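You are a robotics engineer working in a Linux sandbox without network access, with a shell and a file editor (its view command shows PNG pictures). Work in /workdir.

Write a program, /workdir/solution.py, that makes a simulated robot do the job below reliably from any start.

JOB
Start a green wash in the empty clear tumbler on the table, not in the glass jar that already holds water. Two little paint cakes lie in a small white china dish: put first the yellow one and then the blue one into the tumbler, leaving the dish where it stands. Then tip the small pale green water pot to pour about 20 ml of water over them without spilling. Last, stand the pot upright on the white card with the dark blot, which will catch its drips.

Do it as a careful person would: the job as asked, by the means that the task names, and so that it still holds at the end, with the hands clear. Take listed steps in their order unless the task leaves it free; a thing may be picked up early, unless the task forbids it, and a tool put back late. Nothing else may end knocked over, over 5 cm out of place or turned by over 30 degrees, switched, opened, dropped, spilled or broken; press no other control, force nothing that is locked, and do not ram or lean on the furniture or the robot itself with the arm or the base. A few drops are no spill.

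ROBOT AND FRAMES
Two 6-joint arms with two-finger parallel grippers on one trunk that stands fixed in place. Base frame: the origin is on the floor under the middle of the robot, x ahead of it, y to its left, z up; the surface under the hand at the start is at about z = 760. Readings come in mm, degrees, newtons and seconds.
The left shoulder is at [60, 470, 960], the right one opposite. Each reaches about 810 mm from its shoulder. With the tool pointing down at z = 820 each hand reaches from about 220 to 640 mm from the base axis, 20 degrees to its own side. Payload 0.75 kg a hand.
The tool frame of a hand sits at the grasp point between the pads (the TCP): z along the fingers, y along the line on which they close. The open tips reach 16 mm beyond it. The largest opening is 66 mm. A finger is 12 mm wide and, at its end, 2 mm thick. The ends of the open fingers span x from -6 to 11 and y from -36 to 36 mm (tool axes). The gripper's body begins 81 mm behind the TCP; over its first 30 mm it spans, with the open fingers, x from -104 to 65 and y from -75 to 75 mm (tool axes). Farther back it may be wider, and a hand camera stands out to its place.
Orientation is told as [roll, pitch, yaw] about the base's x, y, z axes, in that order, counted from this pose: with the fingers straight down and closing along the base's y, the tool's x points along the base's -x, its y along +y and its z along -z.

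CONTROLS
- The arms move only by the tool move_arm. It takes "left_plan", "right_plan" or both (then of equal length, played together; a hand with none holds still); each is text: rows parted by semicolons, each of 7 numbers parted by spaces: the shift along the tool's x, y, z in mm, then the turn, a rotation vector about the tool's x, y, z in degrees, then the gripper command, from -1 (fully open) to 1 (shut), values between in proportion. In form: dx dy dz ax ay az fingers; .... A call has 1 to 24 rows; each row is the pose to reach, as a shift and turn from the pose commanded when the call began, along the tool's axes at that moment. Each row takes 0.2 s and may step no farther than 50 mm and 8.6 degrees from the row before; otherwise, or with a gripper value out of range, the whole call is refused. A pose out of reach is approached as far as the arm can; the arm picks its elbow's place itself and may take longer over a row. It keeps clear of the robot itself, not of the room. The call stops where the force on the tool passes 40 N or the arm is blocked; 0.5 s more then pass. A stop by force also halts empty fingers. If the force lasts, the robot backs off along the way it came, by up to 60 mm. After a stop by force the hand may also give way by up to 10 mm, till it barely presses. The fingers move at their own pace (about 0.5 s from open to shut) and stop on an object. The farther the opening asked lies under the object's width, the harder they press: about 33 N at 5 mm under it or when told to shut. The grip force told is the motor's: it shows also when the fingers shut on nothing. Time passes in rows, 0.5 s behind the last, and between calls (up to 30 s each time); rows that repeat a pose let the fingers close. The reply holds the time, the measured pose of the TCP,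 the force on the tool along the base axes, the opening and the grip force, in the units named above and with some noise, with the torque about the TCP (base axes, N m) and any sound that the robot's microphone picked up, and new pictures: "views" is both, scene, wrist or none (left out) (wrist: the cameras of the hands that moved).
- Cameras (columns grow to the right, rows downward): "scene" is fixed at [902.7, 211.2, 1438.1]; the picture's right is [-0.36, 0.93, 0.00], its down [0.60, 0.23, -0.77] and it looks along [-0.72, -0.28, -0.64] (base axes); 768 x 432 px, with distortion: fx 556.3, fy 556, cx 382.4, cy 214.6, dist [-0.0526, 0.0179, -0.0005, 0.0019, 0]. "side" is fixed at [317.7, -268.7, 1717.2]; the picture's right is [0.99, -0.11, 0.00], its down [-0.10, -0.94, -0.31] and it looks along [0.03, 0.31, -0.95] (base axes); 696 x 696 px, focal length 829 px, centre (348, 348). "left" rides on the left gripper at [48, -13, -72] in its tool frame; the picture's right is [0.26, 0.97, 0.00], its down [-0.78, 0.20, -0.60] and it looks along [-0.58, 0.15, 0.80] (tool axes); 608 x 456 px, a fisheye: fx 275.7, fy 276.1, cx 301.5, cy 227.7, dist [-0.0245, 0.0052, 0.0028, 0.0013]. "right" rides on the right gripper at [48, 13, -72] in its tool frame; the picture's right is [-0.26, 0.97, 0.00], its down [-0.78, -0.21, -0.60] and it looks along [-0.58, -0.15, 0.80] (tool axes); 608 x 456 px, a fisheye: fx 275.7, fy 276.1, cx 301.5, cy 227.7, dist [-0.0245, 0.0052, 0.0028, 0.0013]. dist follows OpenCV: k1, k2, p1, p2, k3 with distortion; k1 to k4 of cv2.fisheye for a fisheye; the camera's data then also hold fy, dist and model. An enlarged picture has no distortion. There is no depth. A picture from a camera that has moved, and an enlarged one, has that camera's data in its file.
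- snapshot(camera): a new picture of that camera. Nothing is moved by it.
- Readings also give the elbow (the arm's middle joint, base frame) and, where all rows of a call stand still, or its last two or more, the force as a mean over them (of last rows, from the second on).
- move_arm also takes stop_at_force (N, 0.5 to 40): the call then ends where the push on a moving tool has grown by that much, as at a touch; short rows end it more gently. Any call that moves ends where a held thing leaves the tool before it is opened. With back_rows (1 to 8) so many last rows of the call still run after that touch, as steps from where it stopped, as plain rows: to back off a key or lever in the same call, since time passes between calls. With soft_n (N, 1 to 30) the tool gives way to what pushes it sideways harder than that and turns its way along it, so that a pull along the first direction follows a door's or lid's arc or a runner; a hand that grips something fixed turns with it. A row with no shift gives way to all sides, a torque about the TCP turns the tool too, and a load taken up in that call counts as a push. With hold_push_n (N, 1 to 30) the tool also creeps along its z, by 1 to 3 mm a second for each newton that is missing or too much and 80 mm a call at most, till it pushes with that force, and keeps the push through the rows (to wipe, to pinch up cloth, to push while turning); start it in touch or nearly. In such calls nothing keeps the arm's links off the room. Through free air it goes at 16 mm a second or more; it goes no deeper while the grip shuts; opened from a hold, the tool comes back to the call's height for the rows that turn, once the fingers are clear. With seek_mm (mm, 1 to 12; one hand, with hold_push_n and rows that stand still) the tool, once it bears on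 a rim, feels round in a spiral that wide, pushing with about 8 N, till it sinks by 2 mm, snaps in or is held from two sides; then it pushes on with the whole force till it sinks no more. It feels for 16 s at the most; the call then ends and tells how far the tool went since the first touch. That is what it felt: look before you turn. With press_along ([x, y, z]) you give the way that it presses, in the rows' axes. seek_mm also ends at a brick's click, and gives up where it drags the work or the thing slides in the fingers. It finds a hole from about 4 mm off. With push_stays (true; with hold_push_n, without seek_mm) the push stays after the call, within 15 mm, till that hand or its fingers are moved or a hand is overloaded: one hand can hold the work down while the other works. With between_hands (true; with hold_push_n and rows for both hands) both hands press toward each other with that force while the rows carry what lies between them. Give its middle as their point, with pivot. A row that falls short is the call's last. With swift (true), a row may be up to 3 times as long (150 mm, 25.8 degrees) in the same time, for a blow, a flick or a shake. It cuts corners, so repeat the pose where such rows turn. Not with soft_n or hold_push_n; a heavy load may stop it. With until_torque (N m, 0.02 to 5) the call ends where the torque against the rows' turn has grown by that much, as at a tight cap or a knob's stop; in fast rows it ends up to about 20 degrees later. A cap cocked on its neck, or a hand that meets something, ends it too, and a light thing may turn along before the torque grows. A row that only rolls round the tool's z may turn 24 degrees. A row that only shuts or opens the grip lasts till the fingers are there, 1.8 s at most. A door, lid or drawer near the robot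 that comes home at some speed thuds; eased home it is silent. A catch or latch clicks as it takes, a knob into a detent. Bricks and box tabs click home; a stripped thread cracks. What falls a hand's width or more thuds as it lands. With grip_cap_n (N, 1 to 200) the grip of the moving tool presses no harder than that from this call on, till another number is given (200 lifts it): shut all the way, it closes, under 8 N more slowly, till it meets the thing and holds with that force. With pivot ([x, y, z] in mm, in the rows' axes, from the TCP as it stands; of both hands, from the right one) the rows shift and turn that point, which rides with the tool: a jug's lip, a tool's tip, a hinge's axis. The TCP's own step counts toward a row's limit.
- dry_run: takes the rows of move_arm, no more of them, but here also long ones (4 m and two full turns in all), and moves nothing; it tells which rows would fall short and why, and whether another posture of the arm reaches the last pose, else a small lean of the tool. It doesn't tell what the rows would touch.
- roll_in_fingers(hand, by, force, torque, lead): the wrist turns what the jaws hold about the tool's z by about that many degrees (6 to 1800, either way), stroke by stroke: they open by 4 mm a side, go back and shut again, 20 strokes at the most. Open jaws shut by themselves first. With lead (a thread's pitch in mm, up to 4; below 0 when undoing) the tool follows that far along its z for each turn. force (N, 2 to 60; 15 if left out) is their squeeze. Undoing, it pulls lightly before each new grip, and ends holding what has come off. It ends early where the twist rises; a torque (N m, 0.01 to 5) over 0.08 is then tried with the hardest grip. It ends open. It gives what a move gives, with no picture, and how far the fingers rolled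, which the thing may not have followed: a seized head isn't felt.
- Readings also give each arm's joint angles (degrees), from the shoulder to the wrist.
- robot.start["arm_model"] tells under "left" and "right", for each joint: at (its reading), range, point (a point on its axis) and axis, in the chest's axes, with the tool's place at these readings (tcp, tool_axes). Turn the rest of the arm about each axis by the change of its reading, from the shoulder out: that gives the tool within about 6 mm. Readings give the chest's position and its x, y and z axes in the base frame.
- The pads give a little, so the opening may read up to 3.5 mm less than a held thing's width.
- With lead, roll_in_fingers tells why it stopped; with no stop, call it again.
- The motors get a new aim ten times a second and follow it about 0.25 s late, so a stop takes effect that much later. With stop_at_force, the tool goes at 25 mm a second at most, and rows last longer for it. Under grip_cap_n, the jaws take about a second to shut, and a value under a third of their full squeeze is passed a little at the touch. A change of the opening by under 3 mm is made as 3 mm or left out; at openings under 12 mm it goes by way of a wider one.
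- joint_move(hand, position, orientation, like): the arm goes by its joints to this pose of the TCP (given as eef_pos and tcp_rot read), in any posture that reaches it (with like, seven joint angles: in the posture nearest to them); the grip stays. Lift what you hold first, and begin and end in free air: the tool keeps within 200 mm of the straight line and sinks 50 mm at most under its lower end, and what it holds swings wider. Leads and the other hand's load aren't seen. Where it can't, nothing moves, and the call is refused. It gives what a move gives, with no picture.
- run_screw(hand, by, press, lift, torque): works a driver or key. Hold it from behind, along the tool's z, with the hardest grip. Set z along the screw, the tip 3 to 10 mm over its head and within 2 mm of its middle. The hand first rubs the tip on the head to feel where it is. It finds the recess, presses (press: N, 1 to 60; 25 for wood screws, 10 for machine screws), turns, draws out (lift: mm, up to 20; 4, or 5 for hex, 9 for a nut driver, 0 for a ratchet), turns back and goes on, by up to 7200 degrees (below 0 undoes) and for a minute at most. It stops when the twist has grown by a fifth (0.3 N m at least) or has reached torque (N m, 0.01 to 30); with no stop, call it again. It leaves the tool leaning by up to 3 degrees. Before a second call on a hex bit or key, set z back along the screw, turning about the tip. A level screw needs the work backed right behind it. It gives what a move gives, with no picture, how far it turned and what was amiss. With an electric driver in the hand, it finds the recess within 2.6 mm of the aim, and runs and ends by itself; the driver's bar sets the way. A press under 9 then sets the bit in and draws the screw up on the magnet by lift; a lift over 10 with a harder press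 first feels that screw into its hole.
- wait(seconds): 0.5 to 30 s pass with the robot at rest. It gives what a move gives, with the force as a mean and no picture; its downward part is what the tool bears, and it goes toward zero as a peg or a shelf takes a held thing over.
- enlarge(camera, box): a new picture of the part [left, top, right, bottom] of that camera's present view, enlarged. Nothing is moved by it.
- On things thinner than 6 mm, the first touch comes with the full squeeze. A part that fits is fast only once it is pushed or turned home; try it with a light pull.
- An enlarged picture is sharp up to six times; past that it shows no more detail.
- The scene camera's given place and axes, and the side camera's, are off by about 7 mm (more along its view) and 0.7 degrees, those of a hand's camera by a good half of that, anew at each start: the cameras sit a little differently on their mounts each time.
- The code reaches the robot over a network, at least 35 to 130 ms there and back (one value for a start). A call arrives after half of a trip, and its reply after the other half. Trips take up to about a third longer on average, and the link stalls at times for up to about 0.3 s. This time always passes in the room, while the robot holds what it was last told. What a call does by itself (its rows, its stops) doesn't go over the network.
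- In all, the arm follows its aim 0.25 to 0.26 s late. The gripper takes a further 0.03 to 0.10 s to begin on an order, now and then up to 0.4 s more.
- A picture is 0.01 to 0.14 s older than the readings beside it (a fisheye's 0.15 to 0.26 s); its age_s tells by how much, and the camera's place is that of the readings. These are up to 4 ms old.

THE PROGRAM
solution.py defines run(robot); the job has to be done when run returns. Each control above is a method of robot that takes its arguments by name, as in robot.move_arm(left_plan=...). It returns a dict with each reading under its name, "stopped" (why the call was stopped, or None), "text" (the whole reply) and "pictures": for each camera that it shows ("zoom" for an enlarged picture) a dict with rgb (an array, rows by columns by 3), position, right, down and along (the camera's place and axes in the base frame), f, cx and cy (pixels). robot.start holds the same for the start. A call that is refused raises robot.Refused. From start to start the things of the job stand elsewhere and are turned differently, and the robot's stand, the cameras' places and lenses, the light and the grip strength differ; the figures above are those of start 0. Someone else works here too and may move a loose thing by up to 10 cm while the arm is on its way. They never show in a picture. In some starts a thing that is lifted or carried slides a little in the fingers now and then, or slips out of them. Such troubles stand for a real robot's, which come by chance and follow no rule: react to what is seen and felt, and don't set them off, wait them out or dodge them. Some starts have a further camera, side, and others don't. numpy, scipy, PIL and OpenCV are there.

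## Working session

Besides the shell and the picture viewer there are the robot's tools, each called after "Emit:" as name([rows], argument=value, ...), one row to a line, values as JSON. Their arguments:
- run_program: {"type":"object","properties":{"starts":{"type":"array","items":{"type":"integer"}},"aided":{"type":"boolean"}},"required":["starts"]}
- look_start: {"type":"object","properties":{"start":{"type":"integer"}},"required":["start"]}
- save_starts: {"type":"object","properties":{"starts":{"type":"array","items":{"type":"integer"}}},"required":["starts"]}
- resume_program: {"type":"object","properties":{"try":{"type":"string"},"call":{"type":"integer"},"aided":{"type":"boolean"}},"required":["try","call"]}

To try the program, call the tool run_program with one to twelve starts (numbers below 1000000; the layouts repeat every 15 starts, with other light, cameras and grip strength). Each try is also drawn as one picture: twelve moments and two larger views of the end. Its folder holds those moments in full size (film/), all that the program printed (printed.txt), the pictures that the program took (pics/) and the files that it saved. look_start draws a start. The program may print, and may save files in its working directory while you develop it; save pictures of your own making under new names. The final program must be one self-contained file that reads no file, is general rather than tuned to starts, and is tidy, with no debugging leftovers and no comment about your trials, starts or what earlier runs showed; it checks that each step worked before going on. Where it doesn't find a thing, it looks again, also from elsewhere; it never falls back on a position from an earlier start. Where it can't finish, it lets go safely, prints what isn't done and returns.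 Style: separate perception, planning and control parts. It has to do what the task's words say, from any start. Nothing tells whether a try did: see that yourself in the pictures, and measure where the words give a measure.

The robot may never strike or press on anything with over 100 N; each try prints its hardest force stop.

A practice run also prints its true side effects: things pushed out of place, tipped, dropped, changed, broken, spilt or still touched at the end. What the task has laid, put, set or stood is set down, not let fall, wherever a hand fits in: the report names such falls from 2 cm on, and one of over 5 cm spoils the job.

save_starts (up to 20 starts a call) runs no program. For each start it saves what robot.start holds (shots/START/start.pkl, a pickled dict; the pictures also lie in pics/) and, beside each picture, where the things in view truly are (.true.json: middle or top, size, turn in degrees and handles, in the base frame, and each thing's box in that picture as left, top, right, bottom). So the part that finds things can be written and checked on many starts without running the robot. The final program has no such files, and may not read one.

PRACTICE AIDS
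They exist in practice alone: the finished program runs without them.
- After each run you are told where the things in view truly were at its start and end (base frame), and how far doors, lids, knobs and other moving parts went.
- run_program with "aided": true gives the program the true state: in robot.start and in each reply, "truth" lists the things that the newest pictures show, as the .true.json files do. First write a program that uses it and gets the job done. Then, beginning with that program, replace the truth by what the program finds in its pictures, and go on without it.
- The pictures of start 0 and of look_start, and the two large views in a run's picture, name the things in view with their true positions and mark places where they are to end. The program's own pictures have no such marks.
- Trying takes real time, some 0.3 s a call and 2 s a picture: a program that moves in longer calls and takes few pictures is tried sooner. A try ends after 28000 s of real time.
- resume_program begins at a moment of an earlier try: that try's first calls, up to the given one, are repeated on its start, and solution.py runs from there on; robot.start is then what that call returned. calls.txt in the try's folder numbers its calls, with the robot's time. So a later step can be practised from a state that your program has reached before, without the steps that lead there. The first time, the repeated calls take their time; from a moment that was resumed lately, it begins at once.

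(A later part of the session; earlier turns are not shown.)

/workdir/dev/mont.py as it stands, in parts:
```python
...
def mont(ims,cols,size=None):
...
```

Emit:
run_program(starts=[143,144,145,146,147,148,149,150,151,152,153,154])

```text
start 143: the program ran to its end; ended at 444 s after 222 calls; force stops 0; side effects: none; picture: runs/055_start143/film.png
truly, at the start (base frame, mm): lemon yellow cake middle [470.0, 151.0, 768.0], turned -90.0 degrees; spare rinsing glass middle [370.0, -6.0, 806.0], turned 5.0 degrees; cobalt blue cake middle [481.0, 140.0, 776.0], turned -92.0 degrees; celadon water pot middle [475.0, -142.0, 787.0], turned -93.0 degrees; blotted card middle [349.0, -144.0, 761.0], turned 94.0 degrees; china tinting dish middle [475.0, 150.0, 772.0], turned -90.0 degrees; quill pen middle [634.0, 189.0, 763.0], turned -91.0 degrees; trial card middle [561.0, -185.0, 761.0], turned -94.0 degrees; brown pencil stub middle [646.0, 183.0, 762.0], turned -92.0 degrees; fine red brush middle [659.0, 189.0, 761.0], turned -91.0 degrees
truly, at the end (base frame, mm): lemon yellow cake middle [369.0, -5.0, 776.0], turned 122.0 degrees; spare rinsing glass middle [370.0, -6.0, 806.0], turned 5.0 degrees; cobalt blue cake middle [369.0, -4.0, 784.0], turned 122.0 degrees; celadon water pot middle [351.0, -142.0, 789.0], turned -65.0 degrees; blotted card middle [349.0, -144.0, 761.0], turned 94.0 degrees; embosser lever middle [667.0, -460.0, 969.0], turned to -0.0 degrees (shut 0.0, open 50.0)
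truly, parts that move: right ribbon tab turns from 0 (shut) to 50 (open) degrees: -1 at the start, -1 to -1 on the way, -1 at the end; embosser lever turns from 0 (shut) to 50 (open) degrees: -0 at the start, -0 to -0 on the way, -0 at the end; left ribbon tab turns from 0 (shut) to 50 (open) degrees: -0 at the start, -0 to -0 on the way, -0 at the end; embossing die slides from 0 (shut) to 12 (open) mm: 0 at the start, 0 to 0 on the way, 0 at the end
Trying again: the pot has slid too far in the fingers.
Done: both cakes and about 21 ml of water are in the tumbler, and the pot is on the card.

start 144: the program ran to its end; ended at 390 s after 194 calls; force stops 0; side effects: none; picture: runs/055_start144/film.png
truly, at the start (base frame, mm): lemon yellow cake middle [470.0, 151.0, 768.0], turned -90.0 degrees; spare rinsing glass middle [400.0, -14.0, 806.0], turned -40.0 degrees; cobalt blue cake middle [480.0, 140.0, 776.0], turned -92.0 degrees; celadon water pot middle [479.0, -122.0, 787.0], turned 24.0 degrees; blotted card middle [372.0, -177.0, 761.0], turned 60.0 degrees; china tinting dish middle [475.0, 150.0, 772.0], turned -90.0 degrees; quill pen middle [634.0, 189.0, 763.0], turned -91.0 degrees; brown pencil stub middle [646.0, 183.0, 762.0], turned -92.0 degrees
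truly, at the end (base frame, mm): lemon yellow cake middle [411.0, -24.0, 776.0], turned 138.0 degrees; spare rinsing glass middle [400.0, -14.0, 806.0], turned -40.0 degrees; cobalt blue cake middle [389.0, -10.0, 776.0], turned 61.0 degrees; celadon water pot middle [374.0, -177.0, 789.0], turned 43.0 degrees; blotted card middle [372.0, -177.0, 761.0], turned 60.0 degrees; embosser lever middle [667.0, -460.0, 969.0], turned to -0.0 degrees (shut 0.0, open 50.0)
truly, parts that move: right ribbon tab turns from 0 (shut) to 50 (open) degrees: -1 at the start, -1 to -1 on the way, -1 at the end; embosser lever turns from 0 (shut) to 50 (open) degrees: -0 at the start, -0 to -0 on the way, -0 at the end; left ribbon tab turns from 0 (shut) to 50 (open) degrees: -0 at the start, -0 to -0 on the way, -0 at the end
Done: both cakes and about 20 ml of water are in the tumbler, and the pot is on the card.

start 145: the program ran to its end; ended at 395 s after 189 calls; force stops 0; side effects: none; picture: runs/055_start145/film.png
truly, at the start (base frame, mm): lemon yellow cake middle [520.0, 201.0, 768.0], turned -90.0 degrees; spare rinsing glass middle [407.0, 10.0, 806.0], turned -27.0 degrees; cobalt blue cake middle [531.0, 190.0, 776.0], turned -92.0 degrees; celadon water pot middle [536.0, -143.0, 787.0], turned 55.0 degrees; blotted card middle [403.0, -120.0, 761.0], turned -172.0 degrees; china tinting dish middle [525.0, 200.0, 772.0], turned -90.0 degrees
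truly, at the end (base frame, mm): lemon yellow cake middle [405.0, 11.0, 776.0], turned 127.0 degrees; spare rinsing glass middle [407.0, 10.0, 806.0], turned -26.0 degrees; cobalt blue cake middle [404.0, 13.0, 784.0], turned 135.0 degrees; celadon water pot middle [404.0, -120.0, 789.0], turned 83.0 degrees; blotted card middle [403.0, -120.0, 761.0], turned -172.0 degrees
truly, parts that move: right ribbon tab turns from 0 (shut) to 50 (open) degrees: -1 at the start, -1 to -1 on the way, -1 at the end; supply drawer slides from 0 (shut) to 320 (open) mm: 0 at the start, 0 to 0 on the way, 0 at the end; embosser lever turns from 0 (shut) to 50 (open) degrees: -0 at the start, -0 to -0 on the way, -0 at the end; embossing die slides from 0 (shut) to 12 (open) mm: 0 at the start, 0 to 0 on the way, 0 at the end
Done: both cakes and about 19 ml of water are in the tumbler, and the pot is on the card.

start 146: the program ran to its end; ended at 392 s after 194 calls; force stops 0; side effects: none; picture: runs/055_start146/film.png
truly, at the start (base frame, mm): lemon yellow cake middle [470.0, 151.0, 768.0], turned -90.0 degrees; spare rinsing glass middle [487.0, -1.0, 806.0], turned 67.0 degrees; cobalt blue cake middle [480.0, 140.0, 776.0], turned -92.0 degrees; celadon water pot middle [542.0, -132.0, 787.0], turned -137.0 degrees; blotted card middle [399.0, -224.0, 761.0], turned 3.0 degrees; china tinting dish middle [475.0, 150.0, 772.0], turned -90.0 degrees; quill pen middle [634.0, 189.0, 763.0], turned -91.0 degrees; brown pencil stub middle [646.0, 183.0, 762.0], turned -92.0 degrees
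truly, at the end (base frame, mm): lemon yellow cake middle [493.0, -6.0, 776.0], turned -172.0 degrees; spare rinsing glass middle [486.0, -1.0, 806.0], turned 67.0 degrees; cobalt blue cake middle [502.0, -9.0, 784.0], turned 144.0 degrees; celadon water pot middle [400.0, -224.0, 789.0], turned -128.0 degrees; blotted card middle [399.0, -224.0, 761.0], turned 3.0 degrees; embosser lever middle [667.0, -460.0, 969.0], turned to -0.0 degrees (shut 0.0, open 50.0)
truly, parts that move: right ribbon tab turns from 0 (shut) to 50 (open) degrees: -1 at the start, -1 to -1 on the way, -1 at the end; embosser lever turns from 0 (shut) to 50 (open) degrees: -0 at the start, -0 to -0 on the way, -0 at the end; left ribbon tab turns from 0 (shut) to 50 (open) degrees: -0 at the start, -0 to -0 on the way, -0 at the end; embossing die slides from 0 (shut) to 12 (open) mm: 0 at the start, 0 to 0 on the way, 0 at the end
Done: both cakes and about 20 ml of water are in the tumbler, and the pot is on the card.

start 147: the program ran to its end; ended at 394 s after 190 calls; force stops 0; side effects: none; picture: runs/055_start147/film.png
truly, at the start (base frame, mm): lemon yellow cake middle [470.0, 151.0, 768.0], turned -90.0 degrees; spare rinsing glass middle [354.0, 78.0, 806.0], turned 122.0 degrees; cobalt blue cake middle [480.0, 140.0, 776.0], turned -92.0 degrees; celadon water pot middle [461.0, -47.0, 787.0], turned -78.0 degrees; blotted card middle [395.0, -182.0, 761.0], turned -162.0 degrees; china tinting dish middle [475.0, 150.0, 772.0], turned -90.0 degrees; trial card middle [586.0, -185.0, 761.0], turned -94.0 degrees
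truly, at the end (base frame, mm): lemon yellow cake middle [338.0, 67.0, 776.0], turned 128.0 degrees; spare rinsing glass middle [354.0, 78.0, 806.0], turned 122.0 degrees; cobalt blue cake middle [348.0, 81.0, 780.0], turned 128.0 degrees; celadon water pot middle [394.0, -183.0, 789.0], turned -75.0 degrees; blotted card middle [395.0, -182.0, 761.0], turned -162.0 degrees; embosser lever middle [667.0, -460.0, 969.0], turned to -0.0 degrees (shut 0.0, open 50.0)
truly, parts that move: right ribbon tab turns from 0 (shut) to 50 (open) degrees: -1 at the start, -1 to -1 on the way, -1 at the end; embosser lever turns from 0 (shut) to 50 (open) degrees: -0 at the start, -0 to -0 on the way, -0 at the end; left ribbon tab turns from 0 (shut) to 50 (open) degrees: -0 at the start, -0 to -0 on the way, -0 at the end; embossing die slides from 0 (shut) to 12 (open) mm: 0 at the start, 0 to 0 on the way, 0 at the end
Done: both cakes and about 20 ml of water are in the tumbler, and the pot is on the card.

start 148: the program ran to its end; ended at 386 s after 192 calls; force stops 0; side effects: none; picture: runs/055_start148/film.png
truly, at the start (base frame, mm): lemon yellow cake middle [420.0, 201.0, 768.0], turned -90.0 degrees; spare rinsing glass middle [470.0, 67.0, 806.0], turned 87.0 degrees; cobalt blue cake middle [430.0, 190.0, 776.0], turned -92.0 degrees; celadon water pot middle [487.0, -86.0, 787.0], turned -178.0 degrees; blotted card middle [329.0, -6.0, 761.0], turned 97.0 degrees; china tinting dish middle [425.0, 200.0, 772.0], turned -90.0 degrees; quill pen middle [584.0, 239.0, 763.0], turned -91.0 degrees; brown pencil stub middle [596.0, 233.0, 762.0], turned -92.0 degrees; fine red brush middle [609.0, 239.0, 761.0], turned -91.0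 degrees; dip pen middle [625.0, 228.0, 764.0], turned -90.0 degrees
truly, at the end (base frame, mm): lemon yellow cake middle [467.0, 68.0, 776.0], turned -44.0 degrees; spare rinsing glass middle [470.0, 67.0, 806.0], turned 87.0 degrees; cobalt blue cake middle [478.0, 45.0, 784.0], turned 112.0 degrees; celadon water pot middle [330.0, -6.0, 789.0], turned -151.0 degrees; blotted card middle [329.0, -6.0, 761.0], turned 97.0 degrees; embosser lever middle [617.0, -410.0, 969.0], turned to -0.0 degrees (shut 0.0, open 50.0); china tinting dish middle [425.0, 200.0, 772.0], turned -90.0 degrees; watercolour block middle [582.0, 535.0, 765.0], turned -87.0 degrees
truly, parts that move: right ribbon tab turns from 0 (shut) to 50 (open) degrees: -1 at the start, -1 to -1 on the way, -1 at the end; left ribbon tab turns from 0 (shut) to 50 (open) degrees: -0 at the start, -0 to -0 on the way, -0 at the end; embosser lever turns from 0 (shut) to 50 (open) degrees: -0 at the start, -0 to -0 on the way, -0 at the end; embossing die slides from 0 (shut) to 12 (open) mm: 0 at the start, 0 to 0 on the way, 0 at the end; brass hook turns from 0 (shut) to 80 (open) degrees: -0 at the start, -0 to -0 on the way, -0 at the end
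Done: both cakes and about 20 ml of water are in the tumbler, and the pot is on the card.

start 149: the program ran to its end; ended at 415 s after 215 calls; force stops 0; side effects: none; picture: runs/055_start149/film.png
truly, at the start (base frame, mm): lemon yellow cake middle [370.0, 151.0, 768.0], turned -90.0 degrees; spare rinsing glass middle [337.0, 39.0, 806.0], turned -178.0 degrees; cobalt blue cake middle [381.0, 140.0, 776.0], turned -92.0 degrees; celadon water pot middle [418.0, -74.0, 787.0], turned 123.0 degrees; blotted card middle [284.0, -89.0, 761.0], turned -21.0 degrees; china tinting dish middle [375.0, 150.0, 772.0], turned -90.0 degrees; quill pen middle [534.0, 189.0, 763.0], turned -91.0 degrees; brown pencil stub middle [546.0, 183.0, 762.0], turned -92.0 degrees; fine red brush middle [559.0, 189.0, 761.0], turned -91.0 degrees; dip pen middle [575.0, 178.0, 764.0], turned -90.0 degrees; slant palette middle [626.0, 183.0, 772.0], turned -90.0 degrees; wooden cover middle [625.0, 181.0, 763.0], turned -90.0 degrees; gilt ink stick middle [624.0, 103.0, 764.0], turned -90.0 degrees; natural sponge middle [625.0, 275.0, 779.0]; cut glass dish middle [625.0, 278.0, 774.0], turned -90.0 degrees; trial card middle [584.0, -185.0, 761.0], turned -94.0 degrees
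truly, at the end (base frame, mm): lemon yellow cake middle [333.0, 42.0, 776.0], turned -58.0 degrees; spare rinsing glass middle [337.0, 39.0, 806.0], turned -178.0 degrees; cobalt blue cake middle [328.0, 48.0, 784.0], turned -60.0 degrees; celadon water pot middle [283.0, -90.0, 789.0], turned 149.0 degrees; blotted card middle [284.0, -89.0, 761.0], turned -21.0 degrees; embosser lever middle [567.0, -460.0, 969.0], turned to -0.0 degrees (shut 0.0, open 50.0); watercolour block middle [532.0, 485.0, 765.0], turned -87.0 degrees; embossing die middle [632.0, -460.0, 817.0], slid to 0.0 (shut 0.0, open 12.0); mop brush middle [485.0, 720.0, 765.0], turned 88.0 degrees
truly, parts that move: embosser lever turns from 0 (shut) to 50 (open) degrees: -0 at the start, -0 to -0 on the way, -0 at the end; embossing die slides from 0 (shut) to 12 (open) mm: 0 at the start, 0 to 0 on the way, 0 at the end; brass hook turns from 0 (shut) to 80 (open) degrees: -0 at the start, -0 to -0 on the way, -0 at the end; left ribbon tab turns from 0 (shut) to 50 (open) degrees: -0 at the start, -0 to -0 on the way, -0 at the end; right ribbon tab turns from 0 (shut) to 50 (open) degrees: -1 at the start, -1 to -1 on the way, -1 at the end
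Trying again: the left arm was stopped: stopped in row 7 (left hand): the held thing left the tool; the commanded pose is now the measured one.
Done: both cakes and about 21 ml of water are in the tumbler, and the pot is on the card.

start 150: the program ran to its end; ended at 385 s after 193 calls; force stops 0; side effects: none; picture: runs/055_start150/film.png
truly, at the start (base frame, mm): lemon yellow cake middle [420.0, 201.0, 768.0], turned -90.0 degrees; spare rinsing glass middle [483.0, -3.0, 806.0], turned 97.0 degrees; cobalt blue cake middle [430.0, 190.0, 776.0], turned -92.0 degrees; celadon water pot middle [471.0, -132.0, 787.0], turned 164.0 degrees; blotted card middle [375.0, -214.0, 761.0], turned 96.0 degrees; china tinting dish middle [425.0, 200.0, 772.0], turned -90.0 degrees
truly, at the end (base frame, mm): lemon yellow cake middle [495.0, -15.0, 776.0], turned -34.0 degrees; spare rinsing glass middle [483.0, -3.0, 806.0], turned 97.0 degrees; cobalt blue cake middle [465.0, -2.0, 776.0], turned -18.0 degrees; celadon water pot middle [376.0, -213.0, 789.0], turned -163.0 degrees; blotted card middle [375.0, -214.0, 761.0], turned 95.0 degrees; embosser lever middle [617.0, -410.0, 969.0], turned to -0.0 degrees (shut 0.0, open 50.0); china tinting dish middle [426.0, 199.0, 772.0], turned -88.0 degrees; watercolour block middle [582.0, 535.0, 765.0], turned -87.0 degrees
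truly, parts that move: right ribbon tab turns from 0 (shut) to 50 (open) degrees: -1 at the start, -1 to -1 on the way, -1 at the end; left ribbon tab turns from 0 (shut) to 50 (open) degrees: -0 at the start, -0 to -0 on the way, -0 at the end; embosser lever turns from 0 (shut) to 50 (open) degrees: -0 at the start, -0 to -0 on the way, -0 at the end; embossing die slides from 0 (shut) to 12 (open) mm: 0 at the start, 0 to 0 on the way, 0 at the end
Done: both cakes and about 20 ml of water are in the tumbler, and the pot is on the card.

start 151: the program ran to its end; ended at 400 s after 192 calls; force stops 0; side effects: none; picture: runs/055_start151/film.png
truly, at the start (base frame, mm): lemon yellow cake middle [520.0, 201.0, 768.0], turned -90.0 degrees; spare rinsing glass middle [419.0, 74.0, 806.0], turned 163.0 degrees; cobalt blue cake middle [530.0, 190.0, 776.0], turned -92.0 degrees; celadon water pot middle [530.0, -172.0, 787.0], turned -67.0 degrees; blotted card middle [411.0, -115.0, 761.0], turned 119.0 degrees; china tinting dish middle [525.0, 200.0, 772.0], turned -90.0 degrees; quill pen middle [684.0, 239.0, 763.0], turned -91.0 degrees
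truly, at the end (base frame, mm): lemon yellow cake middle [413.0, 79.0, 776.0], turned 104.0 degrees; spare rinsing glass middle [419.0, 74.0, 806.0], turned 164.0 degrees; cobalt blue cake middle [412.0, 76.0, 784.0], turned 140.0 degrees; celadon water pot middle [411.0, -114.0, 789.0], turned -52.0 degrees; blotted card middle [411.0, -115.0, 761.0], turned 119.0 degrees
truly, parts that move: right ribbon tab turns from 0 (shut) to 50 (open) degrees: -1 at the start, -1 to -1 on the way, -1 at the end; supply drawer slides from 0 (shut) to 320 (open) mm: 0 at the start, 0 to 0 on the way, 0 at the end; embosser lever turns from 0 (shut) to 50 (open) degrees: -0 at the start, -0 to -0 on the way, -0 at the end; left ribbon tab turns from 0 (shut) to 50 (open) degrees: -0 at the start, -0 to -0 on the way, -0 at the end; embossing die slides from 0 (shut) to 12 (open) mm: 0 at the start, 0 to 0 on the way, 0 at the end
Done: both cakes and about 20 ml of water are in the tumbler, and the pot is on the card.

start 152: the program ran to its end; ended at 393 s after 190 calls; force stops 0; side effects: none; picture: runs/055_start152/film.png
truly, at the start (base frame, mm): lemon yellow cake middle [370.0, 151.0, 768.0], turned -90.0 degrees; spare rinsing glass middle [338.0, 45.0, 806.0], turned -76.0 degrees; cobalt blue cake middle [380.0, 140.0, 776.0], turned -92.0 degrees; celadon water pot middle [440.0, -54.0, 787.0], turned -117.0 degrees; blotted card middle [351.0, -229.0, 761.0], turned 147.0 degrees; china tinting dish middle [375.0, 150.0, 772.0], turned -90.0 degrees; quill pen middle [534.0, 189.0, 763.0], turned -91.0 degrees
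truly, at the end (base frame, mm): lemon yellow cake middle [335.0, 50.0, 776.0], turned -55.0 degrees; spare rinsing glass middle [338.0, 45.0, 806.0], turned -76.0 degrees; cobalt blue cake middle [334.0, 45.0, 784.0], turned -169.0 degrees; celadon water pot middle [349.0, -227.0, 789.0], turned -114.0 degrees; blotted card middle [351.0, -229.0, 761.0], turned 147.0 degrees; embosser lever middle [567.0, -460.0, 969.0], turned to -0.0 degrees (shut 0.0, open 50.0); embossing die middle [632.0, -460.0, 817.0], slid to 0.0 (shut 0.0, open 12.0)
truly, parts that move: right ribbon tab turns from 0 (shut) to 50 (open) degrees: -1 at the start, -1 to -1 on the way, -1 at the end; embosser lever turns from 0 (shut) to 50 (open) degrees: -0 at the start, -0 to -0 on the way, -0 at the end; embossing die slides from 0 (shut) to 12 (open) mm: 0 at the start, 0 to 0 on the way, 0 at the end; left ribbon tab turns from 0 (shut) to 50 (open) degrees: -0 at the start, -0 to -0 on the way, -0 at the end; brass hook turns from 0 (shut) to 80 (open) degrees: -0 at the start, -0 to -0 on the way, -0 at the end
Done: both cakes and about 21 ml of water are in the tumbler, and the pot is on the card.

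start 153: the program ran to its end; ended at 365 s after 177 calls; force stops 0; side effects: none; picture: runs/055_start153/film.png
truly, at the start (base frame, mm): lemon yellow cake middle [370.0, 351.0, 768.0], turned -90.0 degrees; spare rinsing glass middle [286.0, 230.0, 806.0], turned -23.0 degrees; cobalt blue cake middle [380.0, 340.0, 776.0], turned -92.0 degrees; celadon water pot middle [438.0, 167.0, 787.0], turned 112.0 degrees; blotted card middle [304.0, 30.0, 761.0], turned 27.0 degrees; embosser lever middle [567.0, -260.0, 969.0], turned to -0.0 degrees (shut 0.0, open 50.0); china tinting dish middle [375.0, 350.0, 772.0], turned -90.0 degrees; quill pen middle [534.0, 389.0, 763.0], turned -91.0 degrees; brown pencil stub middle [546.0, 383.0, 762.0], turned -92.0 degrees; fine red brush middle [559.0, 389.0, 761.0], turned -91.0 degrees; dip pen middle [575.0, 378.0, 764.0], turned -90.0 degrees; embossing die middle [632.0, -260.0, 817.0], slid to 0.0 (shut 0.0, open 12.0); natural sponge middle [625.0, 475.0, 779.0]; slant palette middle [626.0, 383.0, 772.0], turned -90.0 degrees; gamboge lump middle [636.0, 370.0, 776.0], turned -90.0 degrees; cut glass dish middle [625.0, 478.0, 774.0], turned -90.0 degrees
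truly, at the end (base frame, mm): spare rinsing glass middle [286.0, 230.0, 806.0], turned -23.0 degrees; celadon water pot middle [304.0, 31.0, 789.0], turned 81.0 degrees; blotted card middle [304.0, 30.0, 761.0], turned 27.0 degrees; china tinting dish middle [375.0, 350.0, 772.0], turned -90.0 degrees; embosser lever middle [567.0, -260.0, 969.0], turned to -0.0 degrees (shut 0.0, open 50.0); quill pen middle [534.0, 389.0, 763.0], turned -91.0 degrees; brown pencil stub middle [546.0, 383.0, 762.0], turned -92.0 degrees; fine red brush middle [559.0, 389.0, 761.0], turned -91.0 degrees; dip pen middle [575.0, 378.0, 764.0], turned -90.0 degrees
truly, parts that move: embosser lever turns from 0 (shut) to 50 (open) degrees: -0 at the start, -0 to -0 on the way, -0 at the end; embossing die slides from 0 (shut) to 12 (open) mm: 0 at the start, 0 to 0 on the way, 0 at the end; right ribbon tab turns from 0 (shut) to 50 (open) degrees: -1 at the start, -1 to -1 on the way, -1 at the end; left ribbon tab turns from 0 (shut) to 50 (open) degrees: -0 at the start, -0 to -0 on the way, -0 at the end; brass hook turns from 0 (shut) to 80 (open) degrees: -0 at the start, -0 to -0 on the way, -0 at the end
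Done: both cakes and about 21 ml of water are in the tumbler, and the pot is on the card.

start 154: the program ran to its end; ended at 417 s after 204 calls; force stops 0; side effects: none; picture: runs/055_start154/film.png
truly, at the start (base frame, mm): lemon yellow cake middle [470.0, 201.0, 768.0], turned -90.0 degrees; spare rinsing glass middle [539.0, 85.0, 806.0], turned 69.0 degrees; cobalt blue cake middle [480.0, 190.0, 776.0], turned -92.0 degrees; celadon water pot middle [511.0, -57.0, 787.0], turned -82.0 degrees; blotted card middle [417.0, -103.0, 761.0], turned -112.0 degrees; china tinting dish middle [475.0, 200.0, 772.0], turned -90.0 degrees
truly, at the end (base frame, mm): spare rinsing glass middle [539.0, 85.0, 806.0], turned 69.0 degrees; cobalt blue cake middle [546.0, 79.0, 784.0], turned 142.0 degrees; celadon water pot middle [418.0, -102.0, 789.0], turned -83.0 degrees; blotted card middle [417.0, -103.0, 761.0], turned -112.0 degrees; embosser lever middle [667.0, -410.0, 969.0], turned to -0.0 degrees (shut 0.0, open 50.0)
truly, parts that move: supply drawer slides from 0 (shut) to 320 (open) mm: 0 at the start, 0 to 0 on the way, 0 at the end; embosser lever turns from 0 (shut) to 50 (open) degrees: -0 at the start, -0 to -0 on the way, -0 at the end; embossing die slides from 0 (shut) to 12 (open) mm: 0 at the start, 0 to 0 on the way, 0 at the end; colour box drawer slides from 0 (shut) to 110 (open) mm: 0 at the start, 0 to 0 on the way, 0 at the end; left ribbon tab turns from 0 (shut) to 50 (open) degrees: -0 at the start, -0 to -0 on the way, -0 at the end; right ribbon tab turns from 0 (shut) to 50 (open) degrees: -1 at the start, -1 to -1 on the way, -1 at the end; brass hook turns from 0 (shut) to 80 (open) degrees: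 -0 at the start, -0 to -0 on the way, -0 at the end
Done: both cakes and about 20 ml of water are in the tumbler, and the pot is on the card.
```

```bash
cd /workdir; md5sum solution.py; ls runs/055_start153 runs/055_start153/pics | head -20; ls runs/055_start153/pics | tail -8; grep -n "left the tool" runs/055_start149/calls.txt | cut -c1-200; tail -3 runs/055_start153/calls.txt | cut -c1-200; cat $(ls runs/055_start153/pics/*zoom*.json | tail -1)
```

```text
2aaa2a911cc1fb33a16a871decdfc349  solution.py
runs/055_start153:
calls.txt
film
film.png
pics
printed.txt
solution.py

runs/055_start153/pics:
000_left.json
000_left.png
000_right.json
000_right.png
000_scene.json
000_scene.png
000_side.json
000_side.png
002_left.json
002_left.png
005_left.json
197_left.json
197_left.png
198_scene.json
198_scene.png
199_side.json
199_side.png
200_zoom.json
200_zoom.png
175 359.1 s move_arm
176 360.6 s move_arm
177 364.8 s move_arm
{"position": [238.3, 100.5, 960.9], "right": [0.6699, 0.7422, 0.017], "down": [0.5635, -0.5233, 0.6392], "along": [0.4833, -0.4188, -0.7688], "f": 1188.2, "cx": 419.6, "cy": 444.0, "age_s": 0.191}
```

Emit:
run_program(starts=[155,156,157])

```text
start 155: the program ran to its end; ended at 363 s after 188 calls; force stops 0; side effects: none; picture: runs/056_start155/film.png
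truly, at the start (base frame, mm): lemon yellow cake middle [420.0, 201.0, 768.0], turned -90.0 degrees; spare rinsing glass middle [493.0, 3.0, 806.0], turned -166.0 degrees; cobalt blue cake middle [430.0, 190.0, 776.0], turned -92.0 degrees; celadon water pot middle [488.0, -94.0, 787.0], turned -113.0 degrees; blotted card middle [371.0, -165.0, 761.0], turned -111.0 degrees; china tinting dish middle [425.0, 200.0, 772.0], turned -90.0 degrees; trial card middle [624.0, -135.0, 761.0], turned -94.0 degrees; embosser lever middle [617.0, -410.0, 969.0], turned to -0.0 degrees (shut 0.0, open 50.0)
truly, at the end (base frame, mm): lemon yellow cake middle [502.0, -4.0, 776.0], turned 138.0 degrees; spare rinsing glass middle [493.0, 3.0, 806.0], turned -166.0 degrees; cobalt blue cake middle [501.0, -6.0, 784.0], turned 132.0 degrees; celadon water pot middle [368.0, -163.0, 789.0], turned -110.0 degrees; blotted card middle [371.0, -165.0, 761.0], turned -111.0 degrees; embosser lever middle [617.0, -410.0, 969.0], turned to -0.0 degrees (shut 0.0, open 50.0); china tinting dish middle [425.0, 200.0, 772.0], turned -90.0 degrees
truly, parts that move: embosser lever turns from 0 (shut) to 50 (open) degrees: -0 at the start, -0 to -0 on the way, -0 at the end; right ribbon tab turns from 0 (shut) to 50 (open) degrees: -1 at the start, -1 to -1 on the way, -1 at the end; embossing die slides from 0 (shut) to 12 (open) mm: 0 at the start, 0 to 0 on the way, 0 at the end; left ribbon tab turns from 0 (shut) to 50 (open) degrees: -0 at the start, -0 to -0 on the way, -0 at the end
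Done: both cakes and about 19 ml of water are in the tumbler, and the pot is on the card.

start 156: the program ran to its end; ended at 362 s after 187 calls; force stops 0; side effects: none; picture: runs/056_start156/film.png
truly, at the start (base frame, mm): lemon yellow cake middle [420.0, 201.0, 768.0], turned -90.0 degrees; spare rinsing glass middle [451.0, 80.0, 806.0], turned 120.0 degrees; cobalt blue cake middle [430.0, 190.0, 776.0], turned -92.0 degrees; celadon water pot middle [492.0, -29.0, 787.0], turned -84.0 degrees; blotted card middle [343.0, -131.0, 761.0], turned 143.0 degrees; china tinting dish middle [425.0, 200.0, 772.0], turned -90.0 degrees
truly, at the end (base frame, mm): lemon yellow cake middle [447.0, 86.0, 776.0], turned -45.0 degrees; spare rinsing glass middle [451.0, 80.0, 806.0], turned 120.0 degrees; cobalt blue cake middle [445.0, 80.0, 784.0], turned 136.0 degrees; celadon water pot middle [345.0, -130.0, 789.0], turned -62.0 degrees; blotted card middle [343.0, -131.0, 761.0], turned 143.0 degrees; embosser lever middle [617.0, -410.0, 969.0], turned to -0.0 degrees (shut 0.0, open 50.0); china tinting dish middle [425.0, 200.0, 772.0], turned -90.0 degrees; watercolour block middle [582.0, 535.0, 765.0], turned -87.0 degrees
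truly, parts that move: right ribbon tab turns from 0 (shut) to 50 (open) degrees: -1 at the start, -1 to -1 on the way, -1 at the end; left ribbon tab turns from 0 (shut) to 50 (open) degrees: -0 at the start, -0 to -0 on the way, -0 at the end; embosser lever turns from 0 (shut) to 50 (open) degrees: -0 at the start, -0 to -0 on the way, -0 at the end; embossing die slides from 0 (shut) to 12 (open) mm: 0 at the start, 0 to 0 on the way, 0 at the end
Done: both cakes and about 21 ml of water are in the tumbler, and the pot is on the card.

start 157: the program ran to its end; ended at 376 s after 191 calls; force stops 0; side effects: none; picture: runs/056_start157/film.png
truly, at the start (base frame, mm): lemon yellow cake middle [420.0, 201.0, 768.0], turned -90.0 degrees; spare rinsing glass middle [484.0, 50.0, 806.0], turned -140.0 degrees; cobalt blue cake middle [431.0, 190.0, 776.0], turned -92.0 degrees; celadon water pot middle [489.0, -167.0, 787.0], turned -155.0 degrees; blotted card middle [320.0, -171.0, 761.0], turned -130.0 degrees; china tinting dish middle [425.0, 200.0, 772.0], turned -90.0 degrees; quill pen middle [584.0, 239.0, 763.0], turned -91.0 degrees; brown pencil stub middle [596.0, 233.0, 762.0], turned -92.0 degrees; fine red brush middle [609.0, 239.0, 761.0], turned -91.0 degrees
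truly, at the end (base frame, mm): lemon yellow cake middle [484.0, 49.0, 776.0], turned -45.0 degrees; spare rinsing glass middle [484.0, 49.0, 806.0], turned -141.0 degrees; cobalt blue cake middle [467.0, 38.0, 776.0], turned 135.0 degrees; celadon water pot middle [319.0, -170.0, 789.0], turned -126.0 degrees; blotted card middle [320.0, -171.0, 761.0], turned -130.0 degrees; embosser lever middle [617.0, -410.0, 969.0], turned to -0.0 degrees (shut 0.0, open 50.0); china tinting dish middle [425.0, 200.0, 772.0], turned -90.0 degrees; watercolour block middle [582.0, 535.0, 765.0], turned -87.0 degrees
truly, parts that move: right ribbon tab turns from 0 (shut) to 50 (open) degrees: -1 at the start, -1 to -1 on the way, -1 at the end; embosser lever turns from 0 (shut) to 50 (open) degrees: -0 at the start, -0 to -0 on the way, -0 at the end; embossing die slides from 0 (shut) to 12 (open) mm: 0 at the start, 0 to 0 on the way, 0 at the end; left ribbon tab turns from 0 (shut) to 50 (open) degrees: -0 at the start, -0 to -0 on the way, -0 at the end
Done: both cakes and about 19 ml of water are in the tumbler, and the pot is on the card.
```

```bash
cd /workdir; md5sum solution.py; ls runs/055_start153 runs/055_start153/pics | head -100; cat runs/055_start153/printed.txt
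```

```text
2aaa2a911cc1fb33a16a871decdfc349  solution.py
runs/055_start153:
calls.txt
film
film.png
pics
printed.txt
solution.py

runs/055_start153/pics:
000_left.json
000_left.png
000_right.json
000_right.png
000_scene.json
000_scene.png
000_side.json
000_side.png
002_left.json
002_left.png
005_left.json
005_left.png
009_right.json
009_right.png
011_right.json
011_right.png
014_scene.json
014_scene.png
015_side.json
015_side.png
018_left.json
018_left.png
019_zoom.json
019_zoom.png
020_left.json
020_left.png
021_zoom.json
021_zoom.png
024_left.json
024_left.png
025_scene.json
025_scene.png
026_side.json
026_side.png
027_zoom.json
027_zoom.png
030_left.json
030_left.png
033_left.json
033_left.png
034_zoom.json
034_zoom.png
043_left.json
043_left.png
054_left.json
054_left.png
056_zoom.json
056_zoom.png
058_left.json
058_left.png
059_scene.json
059_scene.png
060_side.json
060_side.png
061_zoom.json
061_zoom.png
064_left.json
064_left.png
066_left.json
066_left.png
067_zoom.json
067_zoom.png
076_left.json
076_left.png
077_scene.json
077_scene.png
078_side.json
078_side.png
080_left.json
080_left.png
089_left.json
089_left.png
091_zoom.json
091_zoom.png
093_left.json
093_left.png
094_scene.json
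094_scene.png
095_side.json
095_side.png
097_left.json
097_left.png
098_zoom.json
098_zoom.png
100_left.json
100_left.png
101_scene.json
101_scene.png
102_side.json
102_side.png
103_zoom.json
Done: both cakes and about 21 ml of water are in the tumbler, and the pot is on the card.
```

```bash
cd /workdir; ls runs/055_start154/pics | tr '\n' ' '; echo; cat runs/055_start154/printed.txt; echo ----; ls runs/055_start149/pics | tr '\n' ' '; echo; cat runs/055_start149/printed.txt; cat mont.py
```

```text
000_left.json 000_left.png 000_right.json 000_right.png 000_scene.json 000_scene.png 000_side.json 000_side.png 002_left.json 002_left.png 005_left.json 005_left.png 009_right.json 009_right.png 011_right.json 011_right.png 014_scene.json 014_scene.png 015_side.json 015_side.png 018_left.json 018_left.png 019_zoom.json 019_zoom.png 020_left.json 020_left.png 021_zoom.json 021_zoom.png 024_left.json 024_left.png 025_scene.json 025_scene.png 026_side.json 026_side.png 027_zoom.json 027_zoom.png 031_left.json 031_left.png 034_left.json 034_left.png 035_zoom.json 035_zoom.png 049_left.json 049_left.png 062_left.json 062_left.png 063_zoom.json 063_zoom.png 066_left.json 066_left.png 067_scene.json 067_scene.png 068_side.json 068_side.png 069_zoom.json 069_zoom.png 073_left.json 073_left.png 075_left.json 075_left.png 076_zoom.json 076_zoom.png 091_left.json 091_left.png 092_scene.json 092_scene.png 093_side.json 093_side.png 095_left.json 095_left.png 105_left.json 105_left.png 107_zoom.json 107_zoom.png 109_left.json 109_left.png 110_scene.json 110_scene.png 111_side.json 111_side.png 113_left.json 113_left.png 114_zoom.json 114_zoom.png 116_left.json 116_left.png 117_scene.json 117_scene.png 118_side.json 118_side.png 119_zoom.json 119_zoom.png 122_left.json 122_left.png 125_left.json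 125_left.png 126_zoom.json 126_zoom.png 140_left.json 140_left.png 141_scene.json 141_scene.png 142_side.json 142_side.png 144_left.json 144_left.png 153_left.json 153_left.png 154_zoom.json 154_zoom.png 158_right.json 158_right.png 159_scene.json 159_scene.png 160_side.json 160_side.png 161_zoom.json 161_zoom.png 166_left.json 166_left.png 167_scene.json 167_scene.png 168_side.json 168_side.png 169_zoom.json 169_zoom.png 171_left.json 171_left.png 172_zoom.json 172_zoom.png 177_left.json 177_left.png 178_scene.json 178_scene.png 179_side.json 179_side.png 180_zoom.json 180_zoom.png 182_left.json 182_left.png 183_scene.json 183_scene.png 184_side.json 184_side.png 185_zoom.json 185_zoom.png 187_left.json 187_left.png 188_zoom.json 188_zoom.png 190_left.json 190_left.png 191_zoom.json 191_zoom.png 195_left.json 195_left.png 196_zoom.json 196_zoom.png 199_left.json 199_left.png 200_zoom.json 200_zoom.png 201_left.json 201_left.png 202_scene.json 202_scene.png 203_side.json 203_side.png 204_zoom.json 204_zoom.png 206_left.json 206_left.png 207_scene.json 207_scene.png 208_side.json 208_side.png 209_zoom.json 209_zoom.png 211_left.json 211_left.png 212_scene.json 212_scene.png 213_side.json 213_side.png 214_zoom.json 214_zoom.png 224_left.json 224_left.png 226_scene.json 226_scene.png 227_side.json 227_side.png 228_zoom.json 228_zoom.png 
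Done: both cakes and about 20 ml of water are in the tumbler, and the pot is on the card.
----
000_left.json 000_left.png 000_right.json 000_right.png 000_scene.json 000_scene.png 000_side.json 000_side.png 002_left.json 002_left.png 005_left.json 005_left.png 009_right.json 009_right.png 011_right.json 011_right.png 014_scene.json 014_scene.png 015_side.json 015_side.png 018_left.json 018_left.png 019_zoom.json 019_zoom.png 020_left.json 020_left.png 021_zoom.json 021_zoom.png 024_left.json 024_left.png 025_scene.json 025_scene.png 026_side.json 026_side.png 027_zoom.json 027_zoom.png 031_left.json 031_left.png 034_left.json 034_left.png 035_zoom.json 035_zoom.png 045_left.json 045_left.png 056_left.json 056_left.png 057_zoom.json 057_zoom.png 059_left.json 059_left.png 060_scene.json 060_scene.png 061_side.json 061_side.png 062_zoom.json 062_zoom.png 065_left.json 065_left.png 067_left.json 067_left.png 068_zoom.json 068_zoom.png 082_left.json 082_left.png 083_scene.json 083_scene.png 084_side.json 084_side.png 086_left.json 086_left.png 095_left.json 095_left.png 096_zoom.json 096_zoom.png 099_left.json 099_left.png 100_scene.json 100_scene.png 101_side.json 101_side.png 103_left.json 103_left.png 104_zoom.json 104_zoom.png 106_left.json 106_left.png 107_scene.json 107_scene.png 108_side.json 108_side.png 109_zoom.json 109_zoom.png 113_left.json 113_left.png 115_left.json 115_left.png 116_zoom.json 116_zoom.png 131_left.json 131_left.png 132_scene.json 132_scene.png 133_side.json 133_side.png 135_left.json 135_left.png 136_zoom.json 136_zoom.png 138_left.json 138_left.png 139_scene.json 139_scene.png 140_side.json 140_side.png 141_zoom.json 141_zoom.png 143_left.json 143_left.png 145_left.json 145_left.png 146_zoom.json 146_zoom.png 157_left.json 157_left.png 158_scene.json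 158_scene.png 159_side.json 159_side.png 161_left.json 161_left.png 170_left.json 170_left.png 171_zoom.json 171_zoom.png 174_right.json 174_right.png 175_scene.json 175_scene.png 176_side.json 176_side.png 177_zoom.json 177_zoom.png 180_right.json 180_right.png 181_scene.json 181_scene.png 182_side.json 182_side.png 183_zoom.json 183_zoom.png 185_right.json 185_right.png 186_zoom.json 186_zoom.png 190_right.json 190_right.png 191_scene.json 191_scene.png 192_side.json 192_side.png 193_zoom.json 193_zoom.png 195_right.json 195_right.png 196_scene.json 196_scene.png 197_side.json 197_side.png 198_zoom.json 198_zoom.png 200_right.json 200_right.png 201_zoom.json 201_zoom.png 203_right.json 203_right.png 204_zoom.json 204_zoom.png 208_right.json 208_right.png 209_zoom.json 209_zoom.png 212_right.json 212_right.png 213_zoom.json 213_zoom.png 214_right.json 214_right.png 215_scene.json 215_scene.png 216_side.json 216_side.png 217_zoom.json 217_zoom.png 219_right.json 219_right.png 220_scene.json 220_scene.png 221_side.json 221_side.png 222_zoom.json 222_zoom.png 224_right.json 224_right.png 225_scene.json 225_scene.png 226_side.json 226_side.png 227_zoom.json 227_zoom.png 234_right.json 234_right.png 235_scene.json 235_scene.png 236_side.json 236_side.png 237_zoom.json 237_zoom.png 
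Trying again: the left arm was stopped: stopped in row 7 (left hand): the held thing left the tool; the commanded pose is now the measured one.
Done: both cakes and about 21 ml of water are in the tumbler, and the pot is on the card.
import cv2,numpy as np,sys
def mont(ims,cols,size=None):
    if size: ims=[cv2.resize(i,size,interpolation=cv2.INTER_AREA if i.shape[1]>size[0] else cv2.INTER_CUBIC) for i in ims]
    h=max(i.shape[0] for i in ims); w=max(i.shape[1] for i in ims)
    rows=(len(ims)+cols-1)//cols
    o=np.zeros((rows*h,cols*w,3),np.uint8)
    for k,i in enumerate(ims):
        r,c=divmod(k,cols); o[r*h:r*h+i.shape[0],c*w:c*w+i.shape[1]]=i
    return o
```

```bash
cd /workdir; mkdir -p v; cat > /tmp/m.py <<'E'
import sys,glob,cv2,os
sys.path.insert(0,'/workdir')
from mont import mont
def sheet(files,out,cols=6,size=(300,260)):
    ims=[]
    for f in files:
        i=cv2.imread(f)
        s=min(size[0]/i.shape[1],size[1]/i.shape[0])
        i=cv2.resize(i,None,fx=s,fy=s,interpolation=cv2.INTER_AREA)
        cv2.putText(i,os.path.basename(f)[:-4],(4,16),cv2.FONT_HERSHEY_SIMPLEX,0.55,(0,0,255),2)
        ims.append(i)
    cv2.imwrite(out,mont(ims,cols))
for s in (153,154,149):
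    sheet(sorted(glob.glob(f'/workdir/runs/055_start{s}/pics/*_zoom.png')),f'/workdir/v/z{s}.png')
E
python3 /tmp/m.py; ls -la v/z1*.png
```

```text
-rw-r--r-- 1 agent agent 2903094 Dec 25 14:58 v/z149.png
-rw-r--r-- 1 agent agent 2384620 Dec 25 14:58 v/z153.png
-rw-r--r-- 1 agent agent 2527847 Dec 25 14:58 v/z154.png
```

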